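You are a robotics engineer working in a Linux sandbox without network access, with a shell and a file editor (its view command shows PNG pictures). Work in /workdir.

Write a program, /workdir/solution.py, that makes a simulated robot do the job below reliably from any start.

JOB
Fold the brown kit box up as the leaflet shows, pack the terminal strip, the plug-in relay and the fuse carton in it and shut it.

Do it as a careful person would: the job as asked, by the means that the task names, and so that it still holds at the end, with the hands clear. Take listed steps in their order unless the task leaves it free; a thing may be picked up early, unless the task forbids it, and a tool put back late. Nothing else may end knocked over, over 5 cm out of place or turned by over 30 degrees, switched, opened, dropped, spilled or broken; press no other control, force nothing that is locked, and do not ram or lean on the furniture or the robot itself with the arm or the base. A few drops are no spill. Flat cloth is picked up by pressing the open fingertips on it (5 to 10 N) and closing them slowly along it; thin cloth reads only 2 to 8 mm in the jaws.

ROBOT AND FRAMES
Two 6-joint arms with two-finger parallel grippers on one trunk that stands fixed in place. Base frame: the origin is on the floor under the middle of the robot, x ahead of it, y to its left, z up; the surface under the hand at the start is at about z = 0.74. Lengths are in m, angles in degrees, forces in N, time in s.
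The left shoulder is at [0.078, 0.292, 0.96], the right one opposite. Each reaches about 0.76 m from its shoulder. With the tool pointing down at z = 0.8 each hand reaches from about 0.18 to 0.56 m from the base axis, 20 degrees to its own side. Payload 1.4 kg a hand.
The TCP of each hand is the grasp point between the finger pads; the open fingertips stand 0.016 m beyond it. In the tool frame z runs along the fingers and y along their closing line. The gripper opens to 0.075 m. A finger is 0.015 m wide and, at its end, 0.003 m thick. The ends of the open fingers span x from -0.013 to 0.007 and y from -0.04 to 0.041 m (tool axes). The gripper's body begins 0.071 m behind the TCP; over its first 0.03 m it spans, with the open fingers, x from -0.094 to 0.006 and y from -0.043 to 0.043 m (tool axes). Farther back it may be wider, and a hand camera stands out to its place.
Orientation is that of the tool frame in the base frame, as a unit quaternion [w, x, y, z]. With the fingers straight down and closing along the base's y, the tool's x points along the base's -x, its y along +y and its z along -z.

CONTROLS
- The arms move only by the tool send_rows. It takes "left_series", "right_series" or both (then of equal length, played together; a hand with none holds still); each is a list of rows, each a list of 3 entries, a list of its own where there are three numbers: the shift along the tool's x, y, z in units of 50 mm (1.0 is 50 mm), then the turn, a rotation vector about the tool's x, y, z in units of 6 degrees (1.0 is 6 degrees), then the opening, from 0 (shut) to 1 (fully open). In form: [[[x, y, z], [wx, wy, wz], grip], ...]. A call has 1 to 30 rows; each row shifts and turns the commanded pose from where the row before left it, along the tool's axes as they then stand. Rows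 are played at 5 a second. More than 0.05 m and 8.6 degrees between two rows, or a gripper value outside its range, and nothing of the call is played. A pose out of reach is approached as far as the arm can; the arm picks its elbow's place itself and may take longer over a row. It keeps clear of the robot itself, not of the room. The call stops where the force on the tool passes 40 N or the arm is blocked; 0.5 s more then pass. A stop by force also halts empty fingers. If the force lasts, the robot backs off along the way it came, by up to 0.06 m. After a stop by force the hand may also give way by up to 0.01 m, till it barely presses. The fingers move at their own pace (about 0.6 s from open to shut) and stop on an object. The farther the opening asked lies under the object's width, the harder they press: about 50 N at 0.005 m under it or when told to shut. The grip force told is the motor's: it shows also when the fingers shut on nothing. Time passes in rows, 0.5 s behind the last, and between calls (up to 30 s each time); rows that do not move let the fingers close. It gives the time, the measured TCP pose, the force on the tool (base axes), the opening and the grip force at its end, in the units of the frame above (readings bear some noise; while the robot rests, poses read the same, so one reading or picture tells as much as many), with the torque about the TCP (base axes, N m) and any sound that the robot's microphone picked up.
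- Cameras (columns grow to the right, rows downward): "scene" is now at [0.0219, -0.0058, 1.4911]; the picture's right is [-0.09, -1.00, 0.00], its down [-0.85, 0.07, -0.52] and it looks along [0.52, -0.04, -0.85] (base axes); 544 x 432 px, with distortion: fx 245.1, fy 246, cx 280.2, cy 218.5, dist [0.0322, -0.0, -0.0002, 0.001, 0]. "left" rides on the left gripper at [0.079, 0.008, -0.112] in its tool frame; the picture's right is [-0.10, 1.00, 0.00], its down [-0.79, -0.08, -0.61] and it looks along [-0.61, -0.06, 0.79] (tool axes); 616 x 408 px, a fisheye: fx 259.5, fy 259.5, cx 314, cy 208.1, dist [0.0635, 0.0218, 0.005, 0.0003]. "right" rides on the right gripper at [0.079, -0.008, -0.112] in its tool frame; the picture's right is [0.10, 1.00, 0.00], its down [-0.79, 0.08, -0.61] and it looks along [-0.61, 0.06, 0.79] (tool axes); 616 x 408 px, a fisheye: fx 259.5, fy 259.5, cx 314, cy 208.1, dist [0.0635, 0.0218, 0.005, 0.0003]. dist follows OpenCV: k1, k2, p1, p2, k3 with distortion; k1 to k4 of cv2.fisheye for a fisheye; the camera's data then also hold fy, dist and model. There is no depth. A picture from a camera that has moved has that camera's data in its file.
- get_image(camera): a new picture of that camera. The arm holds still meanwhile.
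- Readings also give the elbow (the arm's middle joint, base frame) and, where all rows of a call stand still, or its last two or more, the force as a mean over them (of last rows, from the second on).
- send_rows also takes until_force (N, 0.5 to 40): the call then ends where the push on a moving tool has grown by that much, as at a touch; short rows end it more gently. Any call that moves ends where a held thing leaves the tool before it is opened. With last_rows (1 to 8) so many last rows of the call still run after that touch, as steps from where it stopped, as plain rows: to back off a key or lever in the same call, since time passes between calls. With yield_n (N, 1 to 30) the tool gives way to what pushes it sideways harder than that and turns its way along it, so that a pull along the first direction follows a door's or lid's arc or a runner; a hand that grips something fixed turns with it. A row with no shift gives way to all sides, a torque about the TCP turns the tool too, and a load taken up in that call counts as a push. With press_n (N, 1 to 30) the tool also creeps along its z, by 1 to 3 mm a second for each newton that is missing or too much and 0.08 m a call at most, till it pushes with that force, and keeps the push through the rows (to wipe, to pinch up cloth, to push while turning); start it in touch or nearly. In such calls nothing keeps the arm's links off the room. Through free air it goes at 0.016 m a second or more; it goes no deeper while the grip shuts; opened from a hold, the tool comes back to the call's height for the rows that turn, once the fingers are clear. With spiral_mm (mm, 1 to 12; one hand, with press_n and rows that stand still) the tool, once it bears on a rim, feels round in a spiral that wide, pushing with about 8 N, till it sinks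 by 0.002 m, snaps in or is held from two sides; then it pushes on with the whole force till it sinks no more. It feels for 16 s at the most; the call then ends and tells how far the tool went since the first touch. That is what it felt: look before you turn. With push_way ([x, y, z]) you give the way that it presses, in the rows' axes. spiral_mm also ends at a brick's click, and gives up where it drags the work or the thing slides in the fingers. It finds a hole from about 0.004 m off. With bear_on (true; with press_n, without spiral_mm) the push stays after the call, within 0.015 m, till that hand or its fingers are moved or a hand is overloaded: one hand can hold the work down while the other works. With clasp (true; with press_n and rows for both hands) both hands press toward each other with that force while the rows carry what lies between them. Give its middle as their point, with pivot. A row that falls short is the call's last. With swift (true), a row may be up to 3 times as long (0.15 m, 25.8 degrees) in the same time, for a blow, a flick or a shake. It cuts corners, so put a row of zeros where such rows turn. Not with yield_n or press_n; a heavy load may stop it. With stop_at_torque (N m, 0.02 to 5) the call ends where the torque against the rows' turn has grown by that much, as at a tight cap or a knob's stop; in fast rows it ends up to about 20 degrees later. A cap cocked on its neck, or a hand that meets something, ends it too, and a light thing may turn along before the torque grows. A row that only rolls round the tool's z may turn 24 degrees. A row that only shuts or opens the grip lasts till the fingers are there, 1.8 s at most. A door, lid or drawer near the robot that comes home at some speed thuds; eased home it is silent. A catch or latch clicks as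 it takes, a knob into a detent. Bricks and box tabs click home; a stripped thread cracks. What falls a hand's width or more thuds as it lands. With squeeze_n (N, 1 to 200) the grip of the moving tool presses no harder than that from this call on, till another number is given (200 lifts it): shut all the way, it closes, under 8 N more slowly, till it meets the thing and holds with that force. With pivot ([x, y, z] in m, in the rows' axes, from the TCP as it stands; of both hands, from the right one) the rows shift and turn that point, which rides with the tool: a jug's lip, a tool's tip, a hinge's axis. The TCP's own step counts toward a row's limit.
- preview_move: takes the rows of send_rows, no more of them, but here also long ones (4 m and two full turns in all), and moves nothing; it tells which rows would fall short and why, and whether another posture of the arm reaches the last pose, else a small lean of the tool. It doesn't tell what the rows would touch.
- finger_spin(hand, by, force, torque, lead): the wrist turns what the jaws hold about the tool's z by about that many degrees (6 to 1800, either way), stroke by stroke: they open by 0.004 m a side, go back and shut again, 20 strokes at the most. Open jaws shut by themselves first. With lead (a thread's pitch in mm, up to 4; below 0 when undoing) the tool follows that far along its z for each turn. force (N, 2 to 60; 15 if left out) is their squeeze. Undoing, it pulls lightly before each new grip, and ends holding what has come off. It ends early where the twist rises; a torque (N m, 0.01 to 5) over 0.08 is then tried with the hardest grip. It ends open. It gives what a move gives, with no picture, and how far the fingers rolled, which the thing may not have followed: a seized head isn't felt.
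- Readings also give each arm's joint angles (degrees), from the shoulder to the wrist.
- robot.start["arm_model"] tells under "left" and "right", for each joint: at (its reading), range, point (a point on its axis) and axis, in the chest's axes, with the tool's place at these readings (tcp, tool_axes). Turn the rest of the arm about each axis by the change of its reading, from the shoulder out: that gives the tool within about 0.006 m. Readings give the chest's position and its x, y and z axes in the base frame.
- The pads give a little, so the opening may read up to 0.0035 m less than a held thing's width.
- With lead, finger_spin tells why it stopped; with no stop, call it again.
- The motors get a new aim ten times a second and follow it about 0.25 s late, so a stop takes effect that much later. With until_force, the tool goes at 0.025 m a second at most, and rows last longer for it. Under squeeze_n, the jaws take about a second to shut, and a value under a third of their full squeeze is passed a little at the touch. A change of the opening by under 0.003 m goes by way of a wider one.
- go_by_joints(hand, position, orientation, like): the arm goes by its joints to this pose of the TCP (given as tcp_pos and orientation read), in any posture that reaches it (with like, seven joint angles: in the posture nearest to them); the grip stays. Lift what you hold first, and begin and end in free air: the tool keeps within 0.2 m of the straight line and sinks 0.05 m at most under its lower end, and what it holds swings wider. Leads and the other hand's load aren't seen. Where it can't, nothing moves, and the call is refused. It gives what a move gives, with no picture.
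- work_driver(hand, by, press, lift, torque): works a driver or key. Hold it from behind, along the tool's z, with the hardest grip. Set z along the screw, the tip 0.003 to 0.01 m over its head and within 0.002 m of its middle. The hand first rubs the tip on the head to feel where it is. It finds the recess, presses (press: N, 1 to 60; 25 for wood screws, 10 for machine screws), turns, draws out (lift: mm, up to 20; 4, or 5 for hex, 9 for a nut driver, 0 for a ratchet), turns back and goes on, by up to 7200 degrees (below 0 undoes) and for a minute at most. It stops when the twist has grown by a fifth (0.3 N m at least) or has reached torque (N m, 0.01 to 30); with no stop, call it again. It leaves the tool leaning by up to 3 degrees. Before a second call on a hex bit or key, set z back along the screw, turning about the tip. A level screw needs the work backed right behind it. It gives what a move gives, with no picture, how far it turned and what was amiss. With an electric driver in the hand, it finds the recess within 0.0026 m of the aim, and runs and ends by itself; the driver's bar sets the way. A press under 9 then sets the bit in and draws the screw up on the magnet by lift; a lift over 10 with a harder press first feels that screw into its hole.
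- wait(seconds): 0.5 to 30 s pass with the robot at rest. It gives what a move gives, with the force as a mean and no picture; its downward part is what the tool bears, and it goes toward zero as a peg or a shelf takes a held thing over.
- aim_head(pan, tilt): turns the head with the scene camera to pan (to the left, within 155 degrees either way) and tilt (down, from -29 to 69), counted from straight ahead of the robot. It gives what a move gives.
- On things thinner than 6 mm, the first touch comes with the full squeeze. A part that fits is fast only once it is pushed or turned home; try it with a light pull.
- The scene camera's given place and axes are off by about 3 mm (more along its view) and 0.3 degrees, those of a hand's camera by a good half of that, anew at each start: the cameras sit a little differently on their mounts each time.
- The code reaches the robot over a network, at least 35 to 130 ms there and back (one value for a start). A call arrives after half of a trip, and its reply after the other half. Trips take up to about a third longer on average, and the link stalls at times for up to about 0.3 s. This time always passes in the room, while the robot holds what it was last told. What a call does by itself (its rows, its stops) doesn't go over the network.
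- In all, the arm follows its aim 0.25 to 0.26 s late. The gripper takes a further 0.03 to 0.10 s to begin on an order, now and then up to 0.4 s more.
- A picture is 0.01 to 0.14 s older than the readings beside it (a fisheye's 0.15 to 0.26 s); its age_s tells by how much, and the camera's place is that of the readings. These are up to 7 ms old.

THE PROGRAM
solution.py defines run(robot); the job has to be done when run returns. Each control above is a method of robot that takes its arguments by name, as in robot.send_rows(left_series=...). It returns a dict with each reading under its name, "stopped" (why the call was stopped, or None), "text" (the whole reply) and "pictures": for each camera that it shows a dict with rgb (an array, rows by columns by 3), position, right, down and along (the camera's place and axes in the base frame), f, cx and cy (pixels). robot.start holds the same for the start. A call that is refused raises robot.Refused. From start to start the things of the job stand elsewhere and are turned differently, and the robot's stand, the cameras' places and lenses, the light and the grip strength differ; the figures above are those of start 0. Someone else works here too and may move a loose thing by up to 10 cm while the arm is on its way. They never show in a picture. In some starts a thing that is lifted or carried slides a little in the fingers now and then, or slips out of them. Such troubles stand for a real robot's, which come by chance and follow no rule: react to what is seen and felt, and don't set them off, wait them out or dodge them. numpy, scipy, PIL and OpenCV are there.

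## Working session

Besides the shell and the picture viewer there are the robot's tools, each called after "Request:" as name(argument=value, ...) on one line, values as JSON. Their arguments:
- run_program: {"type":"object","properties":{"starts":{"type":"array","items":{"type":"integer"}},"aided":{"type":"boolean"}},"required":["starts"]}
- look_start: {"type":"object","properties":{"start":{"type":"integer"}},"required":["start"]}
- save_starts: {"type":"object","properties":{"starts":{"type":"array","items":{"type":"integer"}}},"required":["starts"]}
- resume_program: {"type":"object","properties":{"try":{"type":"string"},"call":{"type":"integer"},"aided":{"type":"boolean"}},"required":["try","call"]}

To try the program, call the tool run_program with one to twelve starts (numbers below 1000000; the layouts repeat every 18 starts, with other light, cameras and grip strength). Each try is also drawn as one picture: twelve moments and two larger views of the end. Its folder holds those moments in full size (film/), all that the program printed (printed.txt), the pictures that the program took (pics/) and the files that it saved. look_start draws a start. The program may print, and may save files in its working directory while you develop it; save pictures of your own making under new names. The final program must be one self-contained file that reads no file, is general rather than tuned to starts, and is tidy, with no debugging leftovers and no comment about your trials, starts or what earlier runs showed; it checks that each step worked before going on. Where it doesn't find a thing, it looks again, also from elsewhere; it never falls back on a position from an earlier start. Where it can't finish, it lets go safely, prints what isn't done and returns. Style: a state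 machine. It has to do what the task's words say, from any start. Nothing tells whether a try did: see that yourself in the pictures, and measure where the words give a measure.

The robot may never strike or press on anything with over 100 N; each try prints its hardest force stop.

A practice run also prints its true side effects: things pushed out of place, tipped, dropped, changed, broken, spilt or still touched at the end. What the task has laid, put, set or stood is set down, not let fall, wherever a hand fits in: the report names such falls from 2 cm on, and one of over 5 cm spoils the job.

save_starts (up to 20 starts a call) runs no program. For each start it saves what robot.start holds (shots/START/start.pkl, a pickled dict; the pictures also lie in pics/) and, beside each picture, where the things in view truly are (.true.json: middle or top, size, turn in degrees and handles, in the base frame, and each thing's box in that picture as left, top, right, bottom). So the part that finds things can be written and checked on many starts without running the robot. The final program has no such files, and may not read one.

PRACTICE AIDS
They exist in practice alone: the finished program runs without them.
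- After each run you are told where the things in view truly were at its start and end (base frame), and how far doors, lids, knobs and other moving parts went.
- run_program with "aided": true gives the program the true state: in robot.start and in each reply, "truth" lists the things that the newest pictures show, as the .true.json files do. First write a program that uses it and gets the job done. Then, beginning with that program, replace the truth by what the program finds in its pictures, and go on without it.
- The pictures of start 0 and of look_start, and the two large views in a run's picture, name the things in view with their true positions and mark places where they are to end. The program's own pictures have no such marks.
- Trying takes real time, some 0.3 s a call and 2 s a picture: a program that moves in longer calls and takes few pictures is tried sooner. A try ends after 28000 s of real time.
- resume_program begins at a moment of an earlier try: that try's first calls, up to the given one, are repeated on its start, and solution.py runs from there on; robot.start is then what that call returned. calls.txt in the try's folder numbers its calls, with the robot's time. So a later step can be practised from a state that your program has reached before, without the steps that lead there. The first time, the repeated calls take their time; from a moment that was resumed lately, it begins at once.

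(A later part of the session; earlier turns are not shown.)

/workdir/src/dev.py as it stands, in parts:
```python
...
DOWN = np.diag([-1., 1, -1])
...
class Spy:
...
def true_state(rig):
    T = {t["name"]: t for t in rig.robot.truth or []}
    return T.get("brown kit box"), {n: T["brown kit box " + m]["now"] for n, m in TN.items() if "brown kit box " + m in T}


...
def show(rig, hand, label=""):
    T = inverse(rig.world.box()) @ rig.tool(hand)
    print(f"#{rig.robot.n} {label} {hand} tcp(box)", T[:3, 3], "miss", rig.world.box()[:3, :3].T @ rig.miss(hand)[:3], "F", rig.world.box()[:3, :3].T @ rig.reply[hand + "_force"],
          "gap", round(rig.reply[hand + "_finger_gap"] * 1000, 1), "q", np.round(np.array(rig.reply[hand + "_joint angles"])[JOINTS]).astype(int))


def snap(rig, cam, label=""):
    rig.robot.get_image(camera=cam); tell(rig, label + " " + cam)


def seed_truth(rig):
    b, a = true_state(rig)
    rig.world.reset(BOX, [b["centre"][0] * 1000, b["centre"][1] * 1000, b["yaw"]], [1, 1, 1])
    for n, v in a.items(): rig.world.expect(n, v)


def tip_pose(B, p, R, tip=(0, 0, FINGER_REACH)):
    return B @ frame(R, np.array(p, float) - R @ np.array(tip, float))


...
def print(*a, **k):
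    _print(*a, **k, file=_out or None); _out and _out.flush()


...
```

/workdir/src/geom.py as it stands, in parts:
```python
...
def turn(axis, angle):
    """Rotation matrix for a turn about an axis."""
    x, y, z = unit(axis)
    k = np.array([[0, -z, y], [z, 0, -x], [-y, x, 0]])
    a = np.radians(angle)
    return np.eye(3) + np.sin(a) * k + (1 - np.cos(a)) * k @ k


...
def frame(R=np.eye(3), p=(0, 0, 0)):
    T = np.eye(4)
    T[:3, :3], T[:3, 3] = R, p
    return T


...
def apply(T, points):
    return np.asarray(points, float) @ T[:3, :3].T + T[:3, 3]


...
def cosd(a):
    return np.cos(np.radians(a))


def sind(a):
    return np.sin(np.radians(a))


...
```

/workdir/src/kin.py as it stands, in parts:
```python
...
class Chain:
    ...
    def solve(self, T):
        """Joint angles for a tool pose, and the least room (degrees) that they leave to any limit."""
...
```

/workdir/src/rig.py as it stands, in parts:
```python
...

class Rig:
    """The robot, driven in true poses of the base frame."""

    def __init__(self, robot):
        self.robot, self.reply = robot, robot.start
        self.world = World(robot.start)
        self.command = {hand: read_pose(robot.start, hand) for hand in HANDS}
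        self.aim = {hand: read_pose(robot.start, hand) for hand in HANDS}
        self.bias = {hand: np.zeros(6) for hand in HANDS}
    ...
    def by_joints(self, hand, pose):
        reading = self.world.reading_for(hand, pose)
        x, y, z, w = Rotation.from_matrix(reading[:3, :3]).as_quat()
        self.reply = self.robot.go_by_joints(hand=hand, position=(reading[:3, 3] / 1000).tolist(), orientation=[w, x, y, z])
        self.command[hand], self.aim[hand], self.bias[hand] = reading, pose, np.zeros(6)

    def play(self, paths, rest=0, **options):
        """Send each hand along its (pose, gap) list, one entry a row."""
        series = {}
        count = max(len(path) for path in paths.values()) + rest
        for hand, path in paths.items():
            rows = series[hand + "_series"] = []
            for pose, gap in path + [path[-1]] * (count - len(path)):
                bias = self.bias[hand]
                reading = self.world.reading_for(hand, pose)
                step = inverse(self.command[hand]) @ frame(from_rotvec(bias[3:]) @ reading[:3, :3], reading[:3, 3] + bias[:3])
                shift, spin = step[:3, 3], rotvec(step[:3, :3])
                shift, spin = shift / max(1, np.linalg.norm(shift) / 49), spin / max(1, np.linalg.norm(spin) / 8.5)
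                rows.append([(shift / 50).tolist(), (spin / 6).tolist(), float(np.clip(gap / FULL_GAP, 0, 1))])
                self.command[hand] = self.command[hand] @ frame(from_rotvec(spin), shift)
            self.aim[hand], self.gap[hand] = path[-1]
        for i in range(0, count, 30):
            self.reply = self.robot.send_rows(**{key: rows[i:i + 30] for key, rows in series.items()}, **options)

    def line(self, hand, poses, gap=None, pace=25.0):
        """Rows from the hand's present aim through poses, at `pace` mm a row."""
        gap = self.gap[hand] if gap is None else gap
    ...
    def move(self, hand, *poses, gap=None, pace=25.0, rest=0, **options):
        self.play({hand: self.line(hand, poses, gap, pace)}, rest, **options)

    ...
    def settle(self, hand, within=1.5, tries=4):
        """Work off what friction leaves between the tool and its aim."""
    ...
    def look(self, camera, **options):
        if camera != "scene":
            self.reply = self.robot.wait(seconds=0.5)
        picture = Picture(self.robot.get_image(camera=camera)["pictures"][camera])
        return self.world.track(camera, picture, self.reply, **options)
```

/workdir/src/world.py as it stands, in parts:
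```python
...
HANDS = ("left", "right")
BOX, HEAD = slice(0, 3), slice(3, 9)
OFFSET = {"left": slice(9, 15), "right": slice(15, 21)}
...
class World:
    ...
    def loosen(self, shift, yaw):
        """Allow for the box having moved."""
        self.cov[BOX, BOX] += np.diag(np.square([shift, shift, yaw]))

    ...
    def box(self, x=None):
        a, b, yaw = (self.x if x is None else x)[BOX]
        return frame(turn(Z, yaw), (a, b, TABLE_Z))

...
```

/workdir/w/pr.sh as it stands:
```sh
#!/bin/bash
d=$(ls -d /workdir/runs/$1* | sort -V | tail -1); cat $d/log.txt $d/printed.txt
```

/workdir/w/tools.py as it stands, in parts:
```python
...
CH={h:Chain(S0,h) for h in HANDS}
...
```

```bash
cd /workdir; w/pr.sh
```

```text
(np.float64(1.0), 287) [ 375.9   73.1 -178.6]
(np.float64(1.0), 157) [-0.5  0.8 -0.6  1.5  2.3 -1.8]
(np.float64(1.0), 149)
#10  left tcp(box) [109.3  -1.7  30.5] miss [ 0.3  1.2 -0.9] F [-0.6  0.   0. ] gap 75.0 q [ 54  30 118  29  89 -33]
#11 down left tcp(box) [111.    0.3  16.9] miss [ -0.9  -0.3 -24.2] F [ 1.1 -2.8 20.4] gap 75.0 q [ 55  33 118  27  90 -32]
#12 close left tcp(box) [110.6  -0.5  17. ] miss [ -4.3   0.5 -24.2] F [ 3.9 -0.8 20.4] gap 64.1 q [ 55  33 117  28  90 -32]
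#13  left truth ([0.372, 0.073, 0.741], -179.0, 0) {}
#14 roll 4 grip 8.8 left tcp(box) [109.3  -0.9  19.2] miss [ -7.4   0.9 -23.1] F [ 6.3 -1.3 18.8] gap 63.8 q [ 53  35 113  33  87 -34]
#15  left truth ([0.372, 0.073, 0.741], -179.0, 0) {'s+': 6.5}
#16 roll 10 grip 12.9 left tcp(box) [106.5  -1.1  22.8] miss [ -6.9   1.1 -23.6] F [ 5.7 -0.2 15.8] gap 63.0 q [ 50  38 107  40  82 -37]
#17  left truth ([0.372, 0.073, 0.741], -179.0, 0) {'s+': 15.4}
#18 roll 20 grip 0.1 left tcp(box) [97.7 -0.6 25.3] miss [ -2.5   0.6 -21.9] F [-1.6  1.  11.3] gap 46.5 q [ 46  44  97  51  74 -42]
#19  left truth ([0.37, 0.072, 0.741], -178.0, 0) {'s+': 7.2}
#20 roll 30 grip 0.0 left tcp(box) [86.  -1.3 20.5] miss [ -2.7   1.3 -17.6] F [-0.5  0.4  6.7] gap 10.4 q [ 42  54  84  64  68 -48]
#21  left truth ([0.364, 0.072, 0.741], -178.0, 0) {'s+': 7.2}
#23 open left truth ([0.363, 0.072, 0.741], -178.0, 0) {'s+': 7.2}
#25 released left truth ([0.37, 0.074, 0.741], -179.0, 0) {'s+': 7.2}
(np.float64(0.9930555555555556), 144)
#31  left tcp(box) [105.6   1.7  29.6] miss [-1.  -0.5  0.1] F [-1.4  0.5 -0.8] gap 74.8 q [ 55  30 118  29  90 -32]
#32 down left tcp(box) [104.3   5.9  17.9] miss [  5.7  -5.9 -25.2] F [ 0.5 -1.1 13.7] gap 74.5 q [ 55  32 118  25  90 -32]
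#33 close left tcp(box) [107.2   4.8  17.1] miss [ -1.1  -4.8 -24.3] F [ 4.5 -0.8 13.8] gap 63.3 q [ 55  32 118  26  89 -32]
#34  left truth ([0.37, 0.074, 0.741], -179.0, 0) {'s+': 7.1}
#35 roll 0 grip 9.9 left tcp(box) [106.7   4.7  17.8] miss [ -4.1  -4.7 -23.8] F [ 6.6 -0.9 13.1] gap 62.2 q [ 54  33 117  28  88 -32]
#36  left truth ([0.37, 0.074, 0.741], -179.0, 0) {'s+': 9.2}
#37 roll 10 grip 4.0 left tcp(box) [103.1   4.   22.8] miss [ -4.3  -4.  -23.8] F [ 2.7 -0.6  9.4] gap 52.1 q [ 50  37 108  38  80 -37]
#38  left truth ([0.377, 0.074, 0.741], -179.0, 0) {'s+': 17.7}
#39 roll 20 grip 10.8 left tcp(box) [99.3  3.6 25.8] miss [ -9.2  -3.6 -24.2] F [3.6 0.5 8.5] gap 44.2 q [ 46  44  98  51  72 -43]
#40  left truth ([0.379, 0.074, 0.741], -178.0, 0) {'s+': 27.3}
#41 roll 30 grip 9.2 left tcp(box) [93.7  3.2 28.6] miss [-11.4  -3.2 -26.2] F [ 4.4 -0.8  6. ] gap 44.2 q [ 42  52  86  64  66 -48]
#42  left truth ([0.38, 0.075, 0.741], -178.0, 0) {'s+': 37.8}
#43 roll 40 grip 8.0 left tcp(box) [88.2  2.  33.2] miss [-10.3  -2.  -29.3] F [ 3.7 -1.2  5.2] gap 38.9 q [ 40  62  72  79  62 -54]
#44  left truth ([0.383, 0.075, 0.741], -177.0, 0) {'s+': 47.6}
#46 open left truth ([0.384, 0.075, 0.741], -178.0, 0) {'s+': 20.2}
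#48 released left truth ([0.387, 0.076, 0.741], -178.0, 0) {'s+': 20.2}
(np.float64(1.0), 118)
#54  left tcp(box) [126.3   1.   31.1] miss [ 1.  -0.6 -1.5] F [-0.6  0.2  0.1] gap 74.8 q [ 55  30 119  28  90 -32]
#55 down left tcp(box) [120.8  -0.1  17.1] miss [-10.8   0.1 -24.4] F [10.  -2.2 19.4] gap 74.2 q [ 54  33 117  28  89 -33]
#56 close left tcp(box) [108.3   0.5  16.8] miss [ -3.6  -0.5 -24. ] F [ 4.5  0.2 16.2] gap 50.7 q [ 53  34 115  28  90 -34]
#57  left truth ([0.389, 0.077, 0.741], -178.0, 0) {'s+': 20.1}
#58 roll 0 grip 6.9 left tcp(box) [106.6  -0.3  18.4] miss [-10.3   0.3 -24.4] F [ 7.5 -0.5 16.6] gap 50.4 q [ 51  35 112  32  88 -35]
#59  left truth ([0.389, 0.077, 0.741], -178.0, 0) {'s+': 24.4}
#60 roll 15 grip 12.7 left tcp(box) [102.2  -1.   24. ] miss [-11.    1.  -24.3] F [ 4.5 -0.2 11.2] gap 42.0 q [ 45  43  99  48  76 -42]
#61  left truth ([0.392, 0.077, 0.741], -178.0, 0) {'s+': 41.0}
#62 roll 30 grip 8.5 left tcp(box) [95.7 -2.7 28. ] miss [-14.4   2.7 -26.1] F [ 4.4 -1.5  6.7] gap 41.2 q [ 40  55  81  68  67 -50]
#63  left truth ([0.392, 0.077, 0.741], -178.0, 0) {'s+': 57.4}
#64 roll 40 grip 10.9 left tcp(box) [89.3 -3.4 32.4] miss [-12.6   3.4 -29.5] F [0.9 1.6 7.6] gap 36.4 q [ 38  66  65  84  63 -56]
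#65  left truth ([0.393, 0.077, 0.741], -177.0, 0) {'s+': 71.1}
#67 open left truth ([0.396, 0.076, 0.741], -177.0, 0) {'s+': 33.5}
#69 released left truth ([0.4, 0.077, 0.741], -178.0, 0) {'s+': 33.5}
#72 later left truth ([0.4, 0.077, 0.741], -178.0, 0) {'s+': 33.5}
```

```bash
cd /workdir; python3 - <<'E'
s=open('src/dev.py').read()
s+='''

CHECKS = {}


def checkpoint(rig, name):
    state = {k: v for k, v in rig.__dict__.items() if k not in ("robot", "reply", "world")}
    CHECKS[name] = pickle.loads(pickle.dumps(dict(n=rig.robot.n, rig=state, world={k: v for k, v in rig.world.__dict__.items() if k != "chains"}, truth=rig.robot.truth,
                                                  start={k: v for k, v in rig.robot.start.items() if k != "pictures"},
                                                  cams={h: {k: (v if k != "rgb" else np.zeros((9, 9, 3), np.uint8)) for k, v in rig.robot.start["pictures"][h].items()} for h in HANDS})))
    pickle.dump(CHECKS, open("checks.pkl", "wb")); print(f"== checkpoint {name} at call {rig.robot.n}")


def begin(robot, cls=None):
    spy = Spy(robot); cls = cls or Rig
    if "RESUME" not in globals(): return cls(spy)
    import base64, zlib
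    c = pickle.loads(zlib.decompress(base64.b64decode(RESUME)))
    spy.start = dict(c["start"], pictures=c["cams"]); spy.n = c["n"]; spy.truth = robot.start.get("truth") or c["truth"]
    rig = cls(spy); rig.__dict__.update(c["rig"]); rig.world.__dict__.update(c["world"])
    rig.reply = robot.start if "left_tcp_pos" in robot.start else spy.wait(seconds=0.5)
    return rig
'''
open('src/dev.py','w').write(s)
E
cat > mk.sh <<'E'
#!/bin/bash
# ./mk.sh ex/x.py [RUN CHECKPOINT]
cd /workdir; cat src/geom.py src/kin.py src/model.py src/camera.py src/track0.py src/world.py src/rig.py src/dev.py $1 > solution.py
if [ -n "$2" ]; then python3 - "$2" "$3" <<'P'
import sys,glob,pickle,base64,zlib,os
d=sorted(glob.glob('runs/'+sys.argv[1]+'*'))[-1];c=pickle.load(open(d+'/checks.pkl','rb'))[sys.argv[2]]
open('solution.py','a').write('\nRESUME=%r\nRESUME_AT=%r\n'%(base64.b64encode(zlib.compress(pickle.dumps(c))).decode(),sys.argv[2]))
print('resume',os.path.basename(d),'call',c['n'])
P
fi
python3 -c "import ast;ast.parse(open('solution.py').read())"
E
cat > ex/e5.py <<'E'
def run(robot):
    rig=begin(robot); w=rig.world; seed_truth(rig)
    rig.by_joints('left',frame(DOWN,(300,400,950))); rig.by_joints('right',frame(DOWN,(300,-350,950)))
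    print(rig.look('scene'), w.x[BOX])
    B=w.box(); h='left'
    D=turn(Z,180)@DOWN
    R=turn(Z,-90)@D; sg=np.sign((R@Y)[0])
    RR=turn(Z,90)@D
    rig.move('right',tip_pose(B,(0,120,90),RR)); print(rig.look('right',reaches=(24,16,12,8,5,3,3)),w.x[OFFSET['right']])
    rig.move(h,tip_pose(B,(100,-20,90),R)); print(rig.look(h,reaches=(24,16,12,8,5,3,3)),w.x[OFFSET[h]])
    def P(u,z,roll,gap): return tip_pose(B,(u,0,z),turn(Y,-roll)@R,(0,-sg*gap/2,16))
    G=lambda: rig.reply[h+'_finger_gap']*1000
    checkpoint(rig,'ready')
    for rolls in ((4,10,15,20,30),(10,20,30,40)):
        rig.move(h,P(72,15,-2,75),gap=75); rig.settle(h); seed_truth(rig); w.loosen(1,1); print(rig.look(h)); show(rig,h); B=w.box()
        rig.move(h,P(72,-22,-2,75),pace=5); show(rig,h,'down')
        g=max(19.4+48*cosd(true_state(rig)[1]['side',1]),10)
        rig.move(h,P(72,-22,-2,g),gap=0,rest=6,squeeze_n=12); show(rig,h,'close')
        for roll in rolls:
            rig.move(h,P(72,-22-roll*.4,roll,G()-2),pace=3); show(rig,h,f'roll {roll} grip {rig.reply[h+"_gripper_force"]}'); snap(rig,h)
            if G()<30: break
        rig.move(h,P(72,15,roll,75),gap=75,rest=2)
        rig.move(h,P(72,15,0,75),pace=10); snap(rig,h,'released')
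    rig.move(h,P(72,80,0,75),pace=10); seed_truth(rig); w.loosen(1,1); print(rig.look(h)); B=w.box()
    rig.move('right',tip_pose(B,(-20,105,10),RR),gap=40); rig.move('right',tip_pose(B,(-20,105,-20),RR),pace=6); show(rig,'right')
    checkpoint(rig,'held')
    Rt=lambda a: turn(Y,a)@R
    rig.move(h,tip_pose(B,(160,-40,60),Rt(20)),tip_pose(B,(160,-40,8),Rt(45)),gap=0); rig.settle(h); show(rig,h); snap(rig,h)
    rig.move(h,tip_pose(B,(130,-40,6),Rt(45)),pace=6); show(rig,h); snap(rig,h)
    for a in (45,70,90,110,130,150,170,190):
        p=np.array([91.4+32*cosd(a)+5*sind(a),-40,1.4+32*sind(a)-5*cosd(a)])
        if a>100: p=np.array([91.4+40*cosd(a)+5*sind(a),-40,1.4+40*sind(a)-5*cosd(a)])
        rig.move(h,tip_pose(B,p,Rt(np.interp(a,[45,110,190],[45,0,-10]))),pace=6); show(rig,h,str(a)); snap(rig,h)
    rig.move(h,tip_pose(B,(110,-40,40),R),tip_pose(B,(130,-40,90),R),pace=8); snap(rig,h,'released'); snap(rig,'scene')
    checkpoint(rig,'folded')
E
./mk.sh ex/e5.py
```

```text
(no output)
```

Request:
run_program(starts=[1], aided=true)

```text
start 1: the program ran to its end; ended at 68 s after 71 calls; force stops 2, the hardest at 40 N; side effects: kit box is still touched; picture: runs/010_start1/film.png
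truly, at the start (base frame, m): brown kit box middle [0.376, 0.073, 0.741], turned -179.0 degrees; terminal strip middle [0.473, 0.29, 0.75], turned 171.0 degrees; brown kit box inside top [0.376, 0.071, 0.743], turned -179.0 degrees; plug-in relay middle [0.428, 0.355, 0.75], turned -50.0 degrees; fuse carton middle [0.4, -0.413, 0.75], turned -79.0 degrees; brown kit box right back ear middle [0.263, -0.035, 0.741], turned to 0.0 degrees (shut 90.0, open 0.0); brown kit box right lid wing middle [0.275, -0.139, 0.741], turned to 0.0 degrees (shut 90.0, open 0.0); brown kit box back wall middle [0.378, -0.033, 0.741], turned to -0.0 degrees (shut 90.0, open 0.0); brown kit box lid middle [0.38, -0.134, 0.741], turned to 0.0 degrees (shut 90.0, open 0.0); brown kit box right side middle [0.26, 0.07, 0.741], turned to 0.0 degrees (shut 90.0, open 0.0); brown kit box lid flap middle [0.382, -0.23, 0.741], turned to 0.0 degrees (shut 90.0, open 0.0); brown kit box left lid wing middle [0.486, -0.134, 0.741], turned to 0.0 degrees (shut 90.0, open 0.0); brown kit box left back ear middle [0.493, -0.03, 0.741], turned to 0.0 degrees (shut 90.0, open 0.0); brown kit box right front ear middle [0.258, 0.178, 0.741], turned to -0.0 degrees (shut 90.0, open 0.0); brown kit box left side middle [0.491, 0.075, 0.741], turned to 0.0 degrees (shut 90.0, open 0.0); brown kit box front wall middle [0.373, 0.178, 0.741], turned to -0.0 degrees (shut 90.0, open 0.0)
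truly, at the end (base frame, m): brown kit box middle [0.438, 0.021, 0.741], turned -176.0 degrees; terminal strip middle [0.473, 0.29, 0.75], turned 171.0 degrees; brown kit box inside top [0.438, 0.019, 0.743], turned -176.0 degrees; plug-in relay middle [0.428, 0.355, 0.75], turned -50.0 degrees; fuse carton middle [0.4, -0.413, 0.75], turned -79.0 degrees; brown kit box back wall middle [0.444, -0.085, 0.741], turned to 0.0 degrees (shut 90.0, open 0.0); brown kit box right back ear middle [0.329, -0.092, 0.742], turned to 0.6 degrees (shut 90.0, open 0.0); brown kit box left back ear middle [0.56, -0.077, 0.742], turned to 1.0 degrees (shut 90.0, open 0.0); brown kit box right side middle [0.322, 0.013, 0.742], turned to 0.4 degrees (shut 90.0, open 0.0); brown kit box lid middle [0.451, -0.185, 0.742], turned to -0.0 degrees (shut 90.0, open 0.0); brown kit box left lid wing middle [0.556, -0.182, 0.742], turned to 0.6 degrees (shut 90.0, open 0.0); brown kit box left side middle [0.553, 0.028, 0.742], turned to 0.4 degrees (shut 90.0, open 0.0); brown kit box right lid wing middle [0.345, -0.195, 0.742], turned to 0.7 degrees (shut 90.0, open 0.0); brown kit box front wall middle [0.431, 0.126, 0.742], turned to 0.0 degrees (shut 90.0, open 0.0); brown kit box right front ear middle [0.316, 0.121, 0.742], turned to 0.1 degrees (shut 90.0, open 0.0); brown kit box lid flap middle [0.456, -0.281, 0.742], turned to 0.5 degrees (shut 90.0, open 0.0)
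truly, parts that move: brown kit box right back ear turns from 90 (shut) to 0 (open) degrees: 0 at the start, 0 to 0.6 on the way, 0.6 at the end; brown kit box right lid wing turns from 90 (shut) to 0 (open) degrees: 0 at the start, 0 to 0.7 on the way, 0.7 at the end; brown kit box back wall turns from 90 (shut) to 0 (open) degrees: -0 at the start, -0 to 0.1 on the way, 0 at the end; brown kit box lid turns from 90 (shut) to 0 (open) degrees: 0 at the start, 0 to 0 on the way, -0 at the end; brown kit box right side turns from 90 (shut) to 0 (open) degrees: 0 at the start, 0 to 0.4 on the way, 0.4 at the end; brown kit box lid flap turns from 90 (shut) to 0 (open) degrees: 0 at the start, 0 to 0.6 on the way, 0.5 at the end; brown kit box left lid wing turns from 90 (shut) to 0 (open) degrees: 0 at the start, 0 to 0.6 on the way, 0.6 at the end; brown kit box left back ear turns from 90 (shut) to 0 (open) degrees: 0 at the start, 0 to 1.1 on the way, 1 at the end
```

```bash
cd /workdir; w/pr.sh
```

```text
(np.float64(1.0), 287) [ 375.9   73.1 -178.6]
(np.float64(1.0), 118) [-0.6  0.2 -0.3  1.4  0.1 -0.6]
   !! call 7 left hand out of reach, approached as far as the arm can row 12 (row 12: the arm would meet the other arm; short by 0.022 m and 6.0 degrees)
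(np.float64(1.0), 142) [-0.3  0.6 -0.6  1.3  2.  -1.7]
== checkpoint ready at call 9
   !! call 10 left hand out of reach, approached as far as the arm can row 4 (row 4: the arm would meet the other arm; short by 0.02 m and 0.0 degrees)
   !! call 11 left hand out of reach, approached as far as the arm can row 1 (row 1: the arm would meet the other arm; short by 0.05 m and 8.0 degrees)
   !! call 12 left hand out of reach, approached as far as the arm can row 1 (row 1: the arm would meet the other arm; short by 0.049 m and 8.0 degrees)
   !! call 13 left hand out of reach, approached as far as the arm can row 1 (row 1: the arm would meet the other arm; short by 0.048 m and 8.0 degrees)
   !! call 14 left hand out of reach, approached as far as the arm can row 1 (row 1: the arm would meet the other arm; short by 0.049 m and 8.0 degrees)
(np.float64(1.0), 133)
#16  left tcp(box) [ 91.9 -68.7  78.7] miss [ 17.8  68.1 -49.1] F [-0.2 -0.6  0.9] gap 75.0 q [ 42  18 123  36  89 -27]
   !! call 17 left hand out of reach, approached as far as the arm can row 1 (row 1: the arm would meet the other arm; short by 0.005 m and 0.0 degrees)
#17 down left tcp(box) [ 92.  -68.7  78.7] miss [ 18.   68.7 -86.1] F [-0.2 -0.6  0.3] gap 75.0 q [ 42  18 123  36  89 -27]
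   !! call 18 left hand out of reach, approached as far as the arm can row 1 (row 1: the arm would meet the other arm; short by 0.004 m and 0.0 degrees)
#18 close left tcp(box) [ 93.  -69.   77.6] miss [ 13.2  69.  -84.8] F [-1.9  0.7  0.1] gap 59.9 q [ 42  18 123  36  89 -27]
#19 roll 4 grip 0.1 left tcp(box) [ 93.3 -69.3  77.1] miss [  6.5  69.3 -82.8] F [-0.5  0.5  0.2] gap 42.0 q [ 42  18 123  36  89 -27]
#20  left truth ([0.376, 0.073, 0.741], -179.0, 0) {}
   !! call 21 left hand out of reach, approached as far as the arm can row 4 (row 4: the arm would meet the other arm; short by 0.003 m and 1.0 degrees)
#21 roll 10 grip 0.0 left tcp(box) [ 93.4 -69.4  77.1] miss [ -4.5  69.4 -83.9] F [0.2 0.2 1.4] gap 17.9 q [ 42  18 123  36  89 -27]
#22  left truth ([0.376, 0.073, 0.741], -179.0, 0) {}
   !! call 23 left hand out of reach, approached as far as the arm can row 2 (row 2: the arm would meet the other arm; short by 0.02 m and 0.0 degrees)
#25 released left truth ([0.376, 0.073, 0.741], -179.0, 0) {}
   !! call 27 left hand out of reach, approached as far as the arm can row 1 (row 1: the arm would meet the other arm; short by 0.022 m and 4.0 degrees)
   !! call 28 left hand out of reach, approached as far as the arm can row 1 (row 1: the arm would meet the other arm; short by 0.049 m and 9.0 degrees)
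   !! call 29 left hand out of reach, approached as far as the arm can row 1 (row 1: the arm would meet the other arm; short by 0.048 m and 9.0 degrees)
   !! call 30 left hand out of reach, approached as far as the arm can row 1 (row 1: the arm would meet the other arm; short by 0.049 m and 8.0 degrees)
(np.float64(1.0), 130)
#32  left tcp(box) [ 84.2 -52.1  75. ] miss [ 26.4  52.3 -45.3] F [ 1.8 -1.3  0.6] gap 75.0 q [ 48  18 124  30  99 -26]
   !! call 33 left hand out of reach, approached as far as the arm can row 7 (row 7: the arm would meet the other arm; short by 0.005 m and 0.0 degrees)
#33 down left tcp(box) [ 74.3 -60.7  54.7] miss [ 35.7  60.7 -62. ] F [ 0.1 -0.  -0.2] gap 75.0 q [ 45  21 127  24  98 -28]
#34 close left tcp(box) [ 77.5 -64.3  52.5] miss [ 28.7  64.3 -59.7] F [-0.6  1.3 -0.2] gap 48.2 q [ 45  21 128  24  98 -28]
   !! call 35 left hand out of reach, approached as far as the arm can row 3 (row 3: the arm would meet the other arm; short by 0.003 m and 2.0 degrees)
#35 roll 10 grip 0.1 left tcp(box) [ 79.3 -65.   51.6] miss [ 12.7  65.  -57.9] F [ 0.2 -0.8 -0.1] gap 27.4 q [ 45  21 128  24  97 -28]
#36  left truth ([0.376, 0.073, 0.741], -179.0, 0) {}
   !! call 37 left hand out of reach, approached as far as the arm can row 2 (row 2: the arm would meet the other arm; short by 0.021 m and 0.0 degrees)
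#39 released left truth ([0.376, 0.073, 0.741], -179.0, 0) {}
(np.float64(1.0), 134)
#44  right tcp(box) [-20.7  99.5  19.8] miss [  0.7   5.5 -23.8] F [2.5 1.2 8.5] gap 40.0 q [ 44  54  77  47  89 -49]
== checkpoint held at call 44
   !! call 45 left hand out of reach, approached as far as the arm can row 6 (row 6: the arm would meet the robot's body; short by 0.009 m and 4.0 degrees)
   !! call 46 left hand out of reach, approached as far as the arm can row 1 (row 1: the arm would meet the robot's body; short by 0.042 m and 7.0 degrees)
   !! call 47 left hand out of reach, approached as far as the arm can row 1 (row 1: the arm would meet the robot's body; short by 0.05 m and 9.0 degrees)
   !! call 49 stopped stopped in row 2 (left hand): the force on the tool passed its limit at 40 N (the readings are from after the stop) (hand on the other arm); the commanded pose is now the measured one
#49  left tcp(box) [-48.6 108.4  16.3] miss [ 219.9 -148.4    3. ] F [ 1.7 -0.4  4.4] gap 0.0 q [ 61  63  87  -2 145 -40]
#50  left truth ([0.44, 0.03, 0.742], -179.0, 0) {'s-': 0.8, 'be-': 1.1}
   !! call 51 stopped stopped in row 3 (left hand): the force on the tool passed its limit at 40 N (the readings are from after the stop) (hand on the other arm); the commanded pose is now the measured one
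#51  left tcp(box) [-68.8 131.6  15.9] miss [ 210.1 -171.6    1.4] F [-0.9  3.4  0.9] gap 0.0 q [ 60  68  76   3 145 -40]
#52  left truth ([0.444, 0.018, 0.742], -174.0, 0) {'w+': 0.7, 'be-': 1.0}
#53 45 left tcp(box) [-54.4 137.2  17. ] miss [ 183.3 -177.2   14.8] F [-0.6 -0.8  0. ] gap 0.0 q [ 62  67  76   6 145 -38]
#54  left truth ([0.437, 0.012, 0.742], -175.0, 0) {'w+': 0.7, 'be-': 1.0}
#55 70 left tcp(box) [-34.5 142.2  23.8] miss [ 149.  -182.2   20.2] F [-0.5  1.4 -0.9] gap 0.0 q [ 62  66  66  32 132 -28]
#56  left truth ([0.436, 0.012, 0.741], -175.0, 0) {'w+': 0.7, 'be-': 1.0}
#57 90 left tcp(box) [-20.7 145.5  33.5] miss [ 121.  -185.5   15.5] F [ 1.5 -4.6  0.5] gap 0.0 q [ 60  65  57  46 119 -26]
#58  left truth ([0.436, 0.012, 0.741], -175.0, 0) {'w+': 0.7, 'be-': 1.0}
   !! call 59 left hand out of reach, approached as far as the arm can row 1 (row 1: the arm would meet the other arm; short by 0.005 m and 3.0 degrees)
#59 110 left tcp(box) [-20.8 146.6  36.2] miss [ 103.2 -186.6   20.5] F [ 0.5 -3.1  0.8] gap 0.0 q [ 60  65  57  47 119 -26]
#60  left truth ([0.436, 0.012, 0.741], -175.0, 0) {'w+': 0.7, 'be-': 1.0}
#61 130 left tcp(box) [ -9.  135.5  20.7] miss [  77.8 -175.5   30.5] F [-1.4  3.4 -0.7] gap 0.0 q [ 60  65  60  46 118 -25]
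#62  left truth ([0.436, 0.012, 0.741], -175.0, 0) {'w+': 0.7, 'be-': 1.0}
#63 150 left tcp(box) [ -4.3 129.8  20.1] miss [  62.1 -169.8   21.6] F [-0.  2.  1.] gap 0.0 q [ 60  62  65  44 116 -25]
#64  left truth ([0.435, 0.014, 0.741], -176.0, 0) {'w+': 0.7, 'be-': 1.0}
#65 170 left tcp(box) [ -4.  123.9  19.6] miss [  54.8 -163.9    9.5] F [-0.9  3.8  0.5] gap 0.0 q [ 59  60  69  42 114 -25]
#66  left truth ([0.436, 0.018, 0.741], -176.0, 0) {'w+': 0.7, 'be-': 1.0}
#67 190 left tcp(box) [ -5.4 119.8  18.4] miss [  53.8 -159.8   -3.3] F [ 1.5 -0.1  4.7] gap 0.0 q [ 58  59  71  40 112 -26]
#68  left truth ([0.438, 0.021, 0.741], -176.0, 0) {'w+': 0.7, 'be-': 1.0}
   !! call 69 left hand out of reach, approached as far as the arm can row 1 (row 1: the arm would meet the other arm; short by 0.008 m and 1.0 degrees)
#70 released left truth ([0.438, 0.021, 0.741], -176.0, 0) {'w+': 0.7, 'be-': 1.0}
#71  scene truth ([0.438, 0.021, 0.741], -176.0, 0) {'w+': 0.7, 'be-': 1.0}
== checkpoint folded at call 71
```

View /workdir/runs/010_start1/film.png

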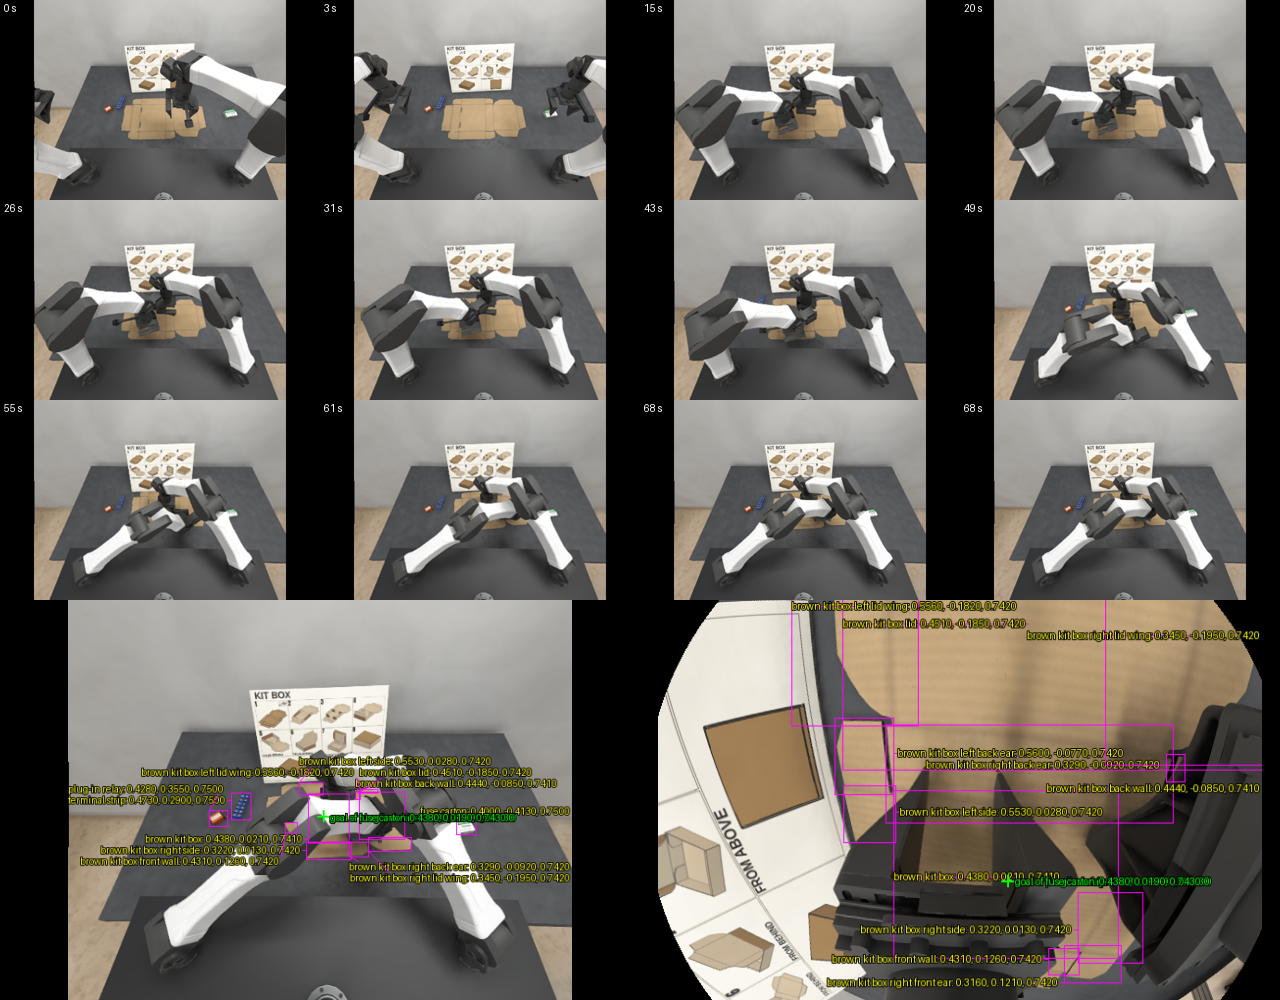

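```bash
cd /workdir; python3 - <<'E'
s=open('src/rig.py').read()
s=s.replace('''            self.reply = self.robot.send_rows(**{key: rows[i:i + 30] for key, rows in series.items()}, **options)
''','''            self.reply = self.robot.send_rows(**{key: rows[i:i + 30] for key, rows in series.items()}, **options)
            if self.reply["stopped"] or "out of reach" in self.reply["text"]:
                raise Hindered(self.reply["stopped"] or "a pose is out of reach")
''')
s=s.replace('class Rig:','''class Hindered(Exception):
    """An arm could not follow its path."""


class Rig:''')
open('src/rig.py','w').write(s)
E
cat >> w/tools.py <<'E'
def fold_pose(hinge,inward,along,x,z,lean,tilt=0,tip=0):
    """hinge point, inward dir, along = direction in which the hand leans by tilt (camera side). lean>0: hand leans inward. tip: offset of the reference fingertip toward inward"""
    zt=-(np.array(inward)*sind(lean)+Z*cosd(lean)); xt=np.array(along,float)
    zt,xt=zt*cosd(tilt)-xt*sind(tilt),xt*cosd(tilt)+zt*sind(tilt)
    R=np.c_[xt,np.cross(zt,xt),zt]; n=np.array(inward)*cosd(lean)-Z*sind(lean)
    return frame(R,np.array(hinge)+x*np.array(inward)+z*Z-n*tip-R@[0,0,16])
E
python3 - <<'E'
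exec(open('/workdir/w/tools.py').read())
print(CH['left'].limits)
B=frame(turn(Z,-178),(400,77,740))
for tilt in (0,20,35):
  for x,z,lean in ((-50,4,-30),(-50,4,-15),(-50,4,0),(0,30,0),(40,5,0),(0,10,45)):
    T=B@fold_pose((91.4,-30,0),-X,-Y,x,z,lean,tilt); q,r=CH['left'].solve(T); print(tilt,x,z,lean,q.round(),round(r),apply(T,CH['left'].wrist).round())
T=B@fold_pose((0,230,0),-X,Y,0,0,0,30);print(CH['right'].solve(T))
E
grep -o '"text": .*' runs/010_start1/*.json 2>/dev/null | head -2; python3 -c "
import pickle
L=pickle.load(open('/workdir/runs/010_start1/moves.pkl','rb'));print(L[1][2].keys())"
```

```text
[[-148.  173.]
 [ -88.  118.]
 [   2.  175.]
 [ -88.   88.]
 [   2.  178.]
 [-118.  118.]]
0 -50 4 -30 [ 66.  26. 140.   2. 118. -25.] 35 [168.  55. 902.]
0 -50 4 -15 [ 58.  25. 133.  14. 103. -31.] 42 [212.  56. 920.]
0 -50 4 0 [ 50.  29. 124.  27.  90. -38.] 51 [259.  58. 926.]
0 0 30 0 [ 44.  30. 114.  36.  90. -44.] 52 [309.  60. 952.]
0 40 5 0 [ 40.  39. 106.  35.  90. -48.] 53 [349.  61. 927.]
0 0 10 45 [ 32.  70.  61.  89.  67. -65.] -1 [438.  64. 879.]
20 -50 4 -30 [ 60.  18. 160. -31. 105. -38.] 15 [164. 120. 905.]
20 -50 4 -15 [ 50.  15. 152. -11.  89. -40.] 23 [209. 121. 924.]
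20 -50 4 0 [ 42.  19. 141.   6.  76. -44.] 34 [257. 123. 930.]
20 0 30 0 [ 35.  20. 129.  18.  74. -51.] 46 [307. 125. 956.]
20 40 5 0 [ 31.  30. 122.  18.  73. -55.] 53 [347. 126. 931.]
20 0 10 45 [ 24.  61.  78.  75.  53. -67.] 13 [439. 129. 882.]
35 -50 4 -30 [ 51.  25. 172. -61.  89. -46.] 3 [168. 167. 895.]
35 -50 4 -15 [ 41.  15. 163. -32.  74. -47.] 12 [210. 169. 913.]
35 -50 4 0 [ 34.  16. 151. -10.  62. -49.] 24 [255. 171. 919.]
35 0 30 0 [ 27.  17. 139.   5.  60. -55.] 36 [305. 172. 945.]
35 40 5 0 [ 24.  28. 130.   5.  59. -59.] 45 [345. 174. 920.]
35 0 10 45 [ 18.  56.  90.  65.  42. -68.] 23 [429. 177. 873.]
(array([ 15.1,  36.2, 113. ,  23.3,  60.9, -75. ]), np.float64(43.01123976473299))
dict_keys(['left_tcp_pos', 'left_orientation', 'left_force', 'left_moment', 'left_finger_gap', 'left_gripper_force', 'left_joint angles', 'left_elbow', 'left hand out of reach, approached as far as the arm can', "left joints allow a turn about the tool's z of"])
```

```bash
cd /workdir; sed -n '/^def fold_pose/,$p' w/tools.py >> src/dev.py; cat > ex/e6.py <<'E'
def run(robot):
    rig=begin(robot); rig.robot.n=72; w=rig.world; snap(rig,'scene'); seed_truth(rig)
    rig.by_joints('left',frame(DOWN,(300,400,950))); rig.by_joints('right',frame(DOWN,(300,-350,950)))
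    print(rig.look('scene'), w.x[BOX])
    B=w.box(); h='left'
    H=lambda z: B@fold_pose((0,230,0),-X,Y,0,z,0,30)
    rig.move('right',H(100),H(15),gap=60); print(rig.look('right')); rig.move('right',H(-20),pace=6); show(rig,'right')
    P=lambda x,z,lean,tilt=15: B@fold_pose((91.4,-30,0),-X,-Y,x,z,lean,tilt)
    rig.move(h,P(-40,100,0),P(-55,50,-15),gap=0); print(rig.look(h)); rig.move(h,P(-55,12,-15)); rig.settle(h); show(rig,h)
    checkpoint(rig,'held')
    def arc(a,r): return r*-cosd(a)-5*sind(a), 1.4+r*sind(a)-5*cosd(a)
    rig.move(h,P(-40,12,-15),pace=5); snap(rig,h)
    for a in (45,60,75,90,110,130,150,165,180,200):
        rig.move(h,P(*arc(a,32 if a<100 else 38),np.interp(a,[45,110,190],[-15,0,0])),pace=6); show(rig,h,str(a)); snap(rig,h)
    rig.move(h,P(20,40,0),P(-10,70,0),pace=8); snap(rig,h,'released'); snap(rig,'scene')
    checkpoint(rig,'folded')
    rig.move(h,P(30,70,0),P(30,35,0),pace=15)
    for a in (70,45,20,0,-20):
        rig.move(h,P(-36*cosd(a)+5*sind(a),1.4+36*sind(a)+5*cosd(a),0),pace=6); show(rig,h,str(a)); snap(rig,h)
    rig.move(h,P(-20,40,0),P(30,70,0),pace=8); snap(rig,h,'released')
    checkpoint(rig,'unfolded')
E
./mk.sh ex/e6.py 010 ready
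```

```text
resume 010_start1 call 9
```

Request:
resume_program(try="009_start1", call=72, aided=true)

```text
start 1: the program ran to its end; ended at 133 s after 51 calls; force stops 0; side effects: kit box lid is still touched; picture: runs/011_start1/film.png
truly, at the start (base frame, m): brown kit box middle [0.376, 0.073, 0.741], turned -179.0 degrees; terminal strip middle [0.473, 0.29, 0.75], turned 171.0 degrees; brown kit box inside top [0.376, 0.071, 0.743], turned -179.0 degrees; plug-in relay middle [0.428, 0.355, 0.75], turned -50.0 degrees; fuse carton middle [0.4, -0.413, 0.75], turned -79.0 degrees; brown kit box right back ear middle [0.263, -0.035, 0.741], turned to 0.0 degrees (shut 90.0, open 0.0); brown kit box right lid wing middle [0.275, -0.139, 0.741], turned to 0.0 degrees (shut 90.0, open 0.0); brown kit box back wall middle [0.378, -0.033, 0.741], turned to -0.0 degrees (shut 90.0, open 0.0); brown kit box lid middle [0.38, -0.134, 0.741], turned to 0.0 degrees (shut 90.0, open 0.0); brown kit box right side middle [0.26, 0.07, 0.741], turned to 0.0 degrees (shut 90.0, open 0.0); brown kit box lid flap middle [0.382, -0.23, 0.741], turned to 0.0 degrees (shut 90.0, open 0.0); brown kit box left lid wing middle [0.486, -0.134, 0.741], turned to 0.0 degrees (shut 90.0, open 0.0); brown kit box left back ear middle [0.493, -0.03, 0.741], turned to 0.0 degrees (shut 90.0, open 0.0); brown kit box right front ear middle [0.258, 0.178, 0.741], turned to -0.0 degrees (shut 90.0, open 0.0); brown kit box left side middle [0.491, 0.075, 0.741], turned to 0.0 degrees (shut 90.0, open 0.0); brown kit box front wall middle [0.373, 0.178, 0.741], turned to -0.0 degrees (shut 90.0, open 0.0)
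truly, at the end (base frame, m): brown kit box middle [0.442, 0.081, 0.742], turned 175.0 degrees; terminal strip middle [0.473, 0.29, 0.75], turned 171.0 degrees; brown kit box inside top [0.441, 0.079, 0.743], turned 175.0 degrees; plug-in relay middle [0.428, 0.355, 0.75], turned -50.0 degrees; fuse carton middle [0.4, -0.413, 0.75], turned -79.0 degrees; brown kit box lid middle [0.422, -0.125, 0.741], turned to 0.0 degrees (shut 90.0, open 0.0); brown kit box lid flap middle [0.413, -0.22, 0.741], turned to 0.1 degrees (shut 90.0, open 0.0); brown kit box right side middle [0.33, 0.091, 0.755], turned to 33.7 degrees (shut 90.0, open 0.0); brown kit box left lid wing middle [0.527, -0.138, 0.741], turned to 0.1 degrees (shut 90.0, open 0.0); brown kit box right lid wing middle [0.317, -0.118, 0.742], turned to 0.3 degrees (shut 90.0, open 0.0); brown kit box right front ear middle [0.341, 0.198, 0.755], turned to -0.0 degrees (shut 90.0, open 0.0); brown kit box back wall middle [0.432, -0.025, 0.741], turned to -0.0 degrees (shut 90.0, open 0.0); brown kit box right back ear middle [0.321, -0.014, 0.755], turned to 0.1 degrees (shut 90.0, open 0.0); brown kit box front wall middle [0.452, 0.186, 0.742], turned to 0.1 degrees (shut 90.0, open 0.0); brown kit box left back ear middle [0.547, -0.035, 0.742], turned to 1.3 degrees (shut 90.0, open 0.0); brown kit box wall top middle [0.454, 0.213, 0.742], turned to -0.0 degrees (shut 90.0, open 0.0)
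truly, parts that move: brown kit box right back ear turns from 90 (shut) to 0 (open) degrees: 0 at the start, 0 to 0.2 on the way, 0.1 at the end; brown kit box right lid wing turns from 90 (shut) to 0 (open) degrees: 0 at the start, 0 to 0.3 on the way, 0.3 at the end; brown kit box back wall turns from 90 (shut) to 0 (open) degrees: -0 at the start, -0 to 1.3 on the way, -0 at the end; brown kit box lid turns from 90 (shut) to 0 (open) degrees: 0 at the start, -0.1 to 2.2 on the way, 0 at the end; brown kit box right side turns from 90 (shut) to 0 (open) degrees: 0 at the start, 0 to 71.1 on the way, 33.7 at the end; brown kit box lid flap turns from 90 (shut) to 0 (open) degrees: 0 at the start, 0 to 0.1 on the way, 0.1 at the end; brown kit box left lid wing turns from 90 (shut) to 0 (open) degrees: 0 at the start, 0 to 0.1 on the way, 0.1 at the end; brown kit box left back ear turns from 90 (shut) to 0 (open) degrees: 0 at the start, 0 to 1.4 on the way, 1.3 at the end
```

```bash
cd /workdir; w/pr.sh
```

```text
#73  scene truth ([0.4, 0.077, 0.741], -178.0, 0) {'s+': 33.5}
(np.float64(1.0), 282) [ 400.    77.2 -177.9]
(np.float64(1.0), 119)
#80  right tcp(box) [ -4.2 239.9  19.2] miss [  3.7  -1.8 -25.3] F [ 3.5  4.4 15.9] gap 60.2 q [ 16  36 113  22  61 -74]
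(np.float64(1.0), 130)
#85  left tcp(box) [150.4 -34.5  25.9] miss [-0.1  0.7  1.1] F [ 0.1 -0.   0.8] gap 0.0 q [ 54  13 148  -4  91 -35]
== checkpoint held at call 85
#87  left truth ([0.4, 0.077, 0.742], -178.0, 0) {'s+': 33.5}
#88 45 left tcp(box) [131.7 -40.   27.4] miss [-10.3   6.1   8. ] F [ 2.1  0.  -1.9] gap 0.0 q [ 49  15 145  -1  89 -38]
#89  left truth ([0.404, 0.079, 0.742], -179.0, 0) {'s+': 37.0}
#90 60 left tcp(box) [126.7 -41.7  33.7] miss [-12.    7.8   8. ] F [ 2.5 -1.2 -0.5] gap 0.0 q [ 47  15 141   6  86 -40]
#91  left truth ([0.406, 0.079, 0.745], -179.0, 2) {'lid': 1.2, 's+': 40.5}
#92 75 left tcp(box) [120.2 -43.3  39.5] miss [-13.7   9.4   6.8] F [ 2.6 -1.6 -1.5] gap 0.0 q [ 44  15 137  11  83 -42]
#93  left truth ([0.411, 0.08, 0.748], -180.0, 3) {'back': 1.0, 'lid': 2.1, 's+': 43.3, 'be-': 1.1}
#94 90 left tcp(box) [114.7 -44.7  42. ] miss [-17.2  10.8   6.8] F [ 3.9 -1.3 -0.2] gap 0.0 q [ 41  17 133  17  80 -44]
#95  left truth ([0.414, 0.081, 0.747], 180.0, 3) {'back': 1.1, 'lid': 1.9, 's+': 47.2, 'be-': 1.2}
#96 110 left tcp(box) [105.2 -46.7  47.8] miss [-22.3  12.8   6.5] F [ 5.  -1.7  0.2] gap 0.0 q [ 38  21 126  26  76 -46]
#97  left truth ([0.418, 0.081, 0.748], 179.0, 4) {'back': 1.3, 'lid': 2.2, 's+': 55.2, 'be-': 1.4}
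#98 130 left tcp(box) [ 97.9 -50.2  42.1] miss [-27.3  16.2   7. ] F [ 5.  -1.7  1.5] gap 0.0 q [ 36  23 124  27  76 -48]
#99  left truth ([0.423, 0.082, 0.743], 178.0, 1) {'back': 1.1, 's+': 56.4, 'be-': 1.4}
#100 150 left tcp(box) [ 97.1 -53.   35.5] miss [-36.3  19.    4.7] F [ 6.4 -4.5  3.6] gap 0.0 q [ 36  26 122  28  75 -48]
#101  left truth ([0.429, 0.081, 0.742], 177.0, 0) {'s+': 47.8, 'be-': 1.3}
#102 165 left tcp(box) [ 96.  -55.9  26.9] miss [-40.2  22.    4.7] F [ 5.9 -3.6  3.2] gap 0.0 q [ 35  28 122  28  75 -49]
#103  left truth ([0.437, 0.081, 0.742], 175.0, 0) {'s+': 34.3, 'be-': 1.3}
#104 180 left tcp(box) [ 95.9 -57.7  17. ] miss [-42.6  23.8   4.9] F [ 6.9 -2.6  4.8] gap 0.0 q [ 35  30 121  27  75 -49]
#105  left truth ([0.441, 0.08, 0.742], 175.0, 0) {'s+': 21.0, 'be-': 1.3}
#106 200 left tcp(box) [ 96.3 -58.   14.3] miss [-42.5  24.   -5.8] F [ 7.  -4.7 12.5] gap 0.0 q [ 35  30 121  27  75 -49]
#107  left truth ([0.441, 0.08, 0.742], 175.0, 0) {'s+': 18.5, 'be-': 1.3}
#109 released left truth ([0.441, 0.08, 0.742], 175.0, 0) {'s+': 33.7, 'be-': 1.3}
#110  scene truth ([0.441, 0.08, 0.742], 175.0, 0) {'s+': 33.7, 'be-': 1.3}
== checkpoint folded at call 110
#112 70 left tcp(box) [100.2 -35.4  47.6] miss [-1.4  1.5  4.8] F [-2.   0.8 -0.1] gap 0.0 q [ 39  20 127  22  76 -46]
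#113  left truth ([0.442, 0.08, 0.742], 175.0, 0) {'s+': 33.7, 'be-': 1.3}
#114 45 left tcp(box) [115.  -35.5  40.8] miss [-1.8  1.6  5.1] F [-1.4  1.3 -0.5] gap 0.0 q [ 41  19 130  19  77 -44]
#115  left truth ([0.442, 0.08, 0.742], 175.0, 0) {'s+': 33.7, 'be-': 1.3}
#116 20 left tcp(box) [123.3 -33.3  32.9] miss [ 0.  -0.6  0.9] F [-0.  -0.9  0.8] gap 0.0 q [ 42  19 133  15  77 -43]
#117  left truth ([0.442, 0.08, 0.742], 175.0, 0) {'s+': 33.7, 'be-': 1.3}
#118 0 left tcp(box) [126.4 -32.9  22.2] miss [ 0.8 -1.  -0.3] F [-0.4 -0.9  1. ] gap 0.0 q [ 43  21 134  12  77 -42]
#119  left truth ([0.442, 0.08, 0.742], 175.0, 0) {'s+': 33.7, 'be-': 1.3}
#120 -20 left tcp(box) [126.4 -32.3  15.5] miss [ 0.4 -1.5 -6.3] F [ 0.9 -1.8  9.9] gap 0.0 q [ 43  22 135  10  77 -42]
#121  left truth ([0.442, 0.08, 0.742], 175.0, 0) {'s+': 33.7, 'be-': 1.3}
#123 released left truth ([0.442, 0.081, 0.742], 175.0, 0) {'s+': 33.7, 'be-': 1.3}
== checkpoint unfolded at call 123
```

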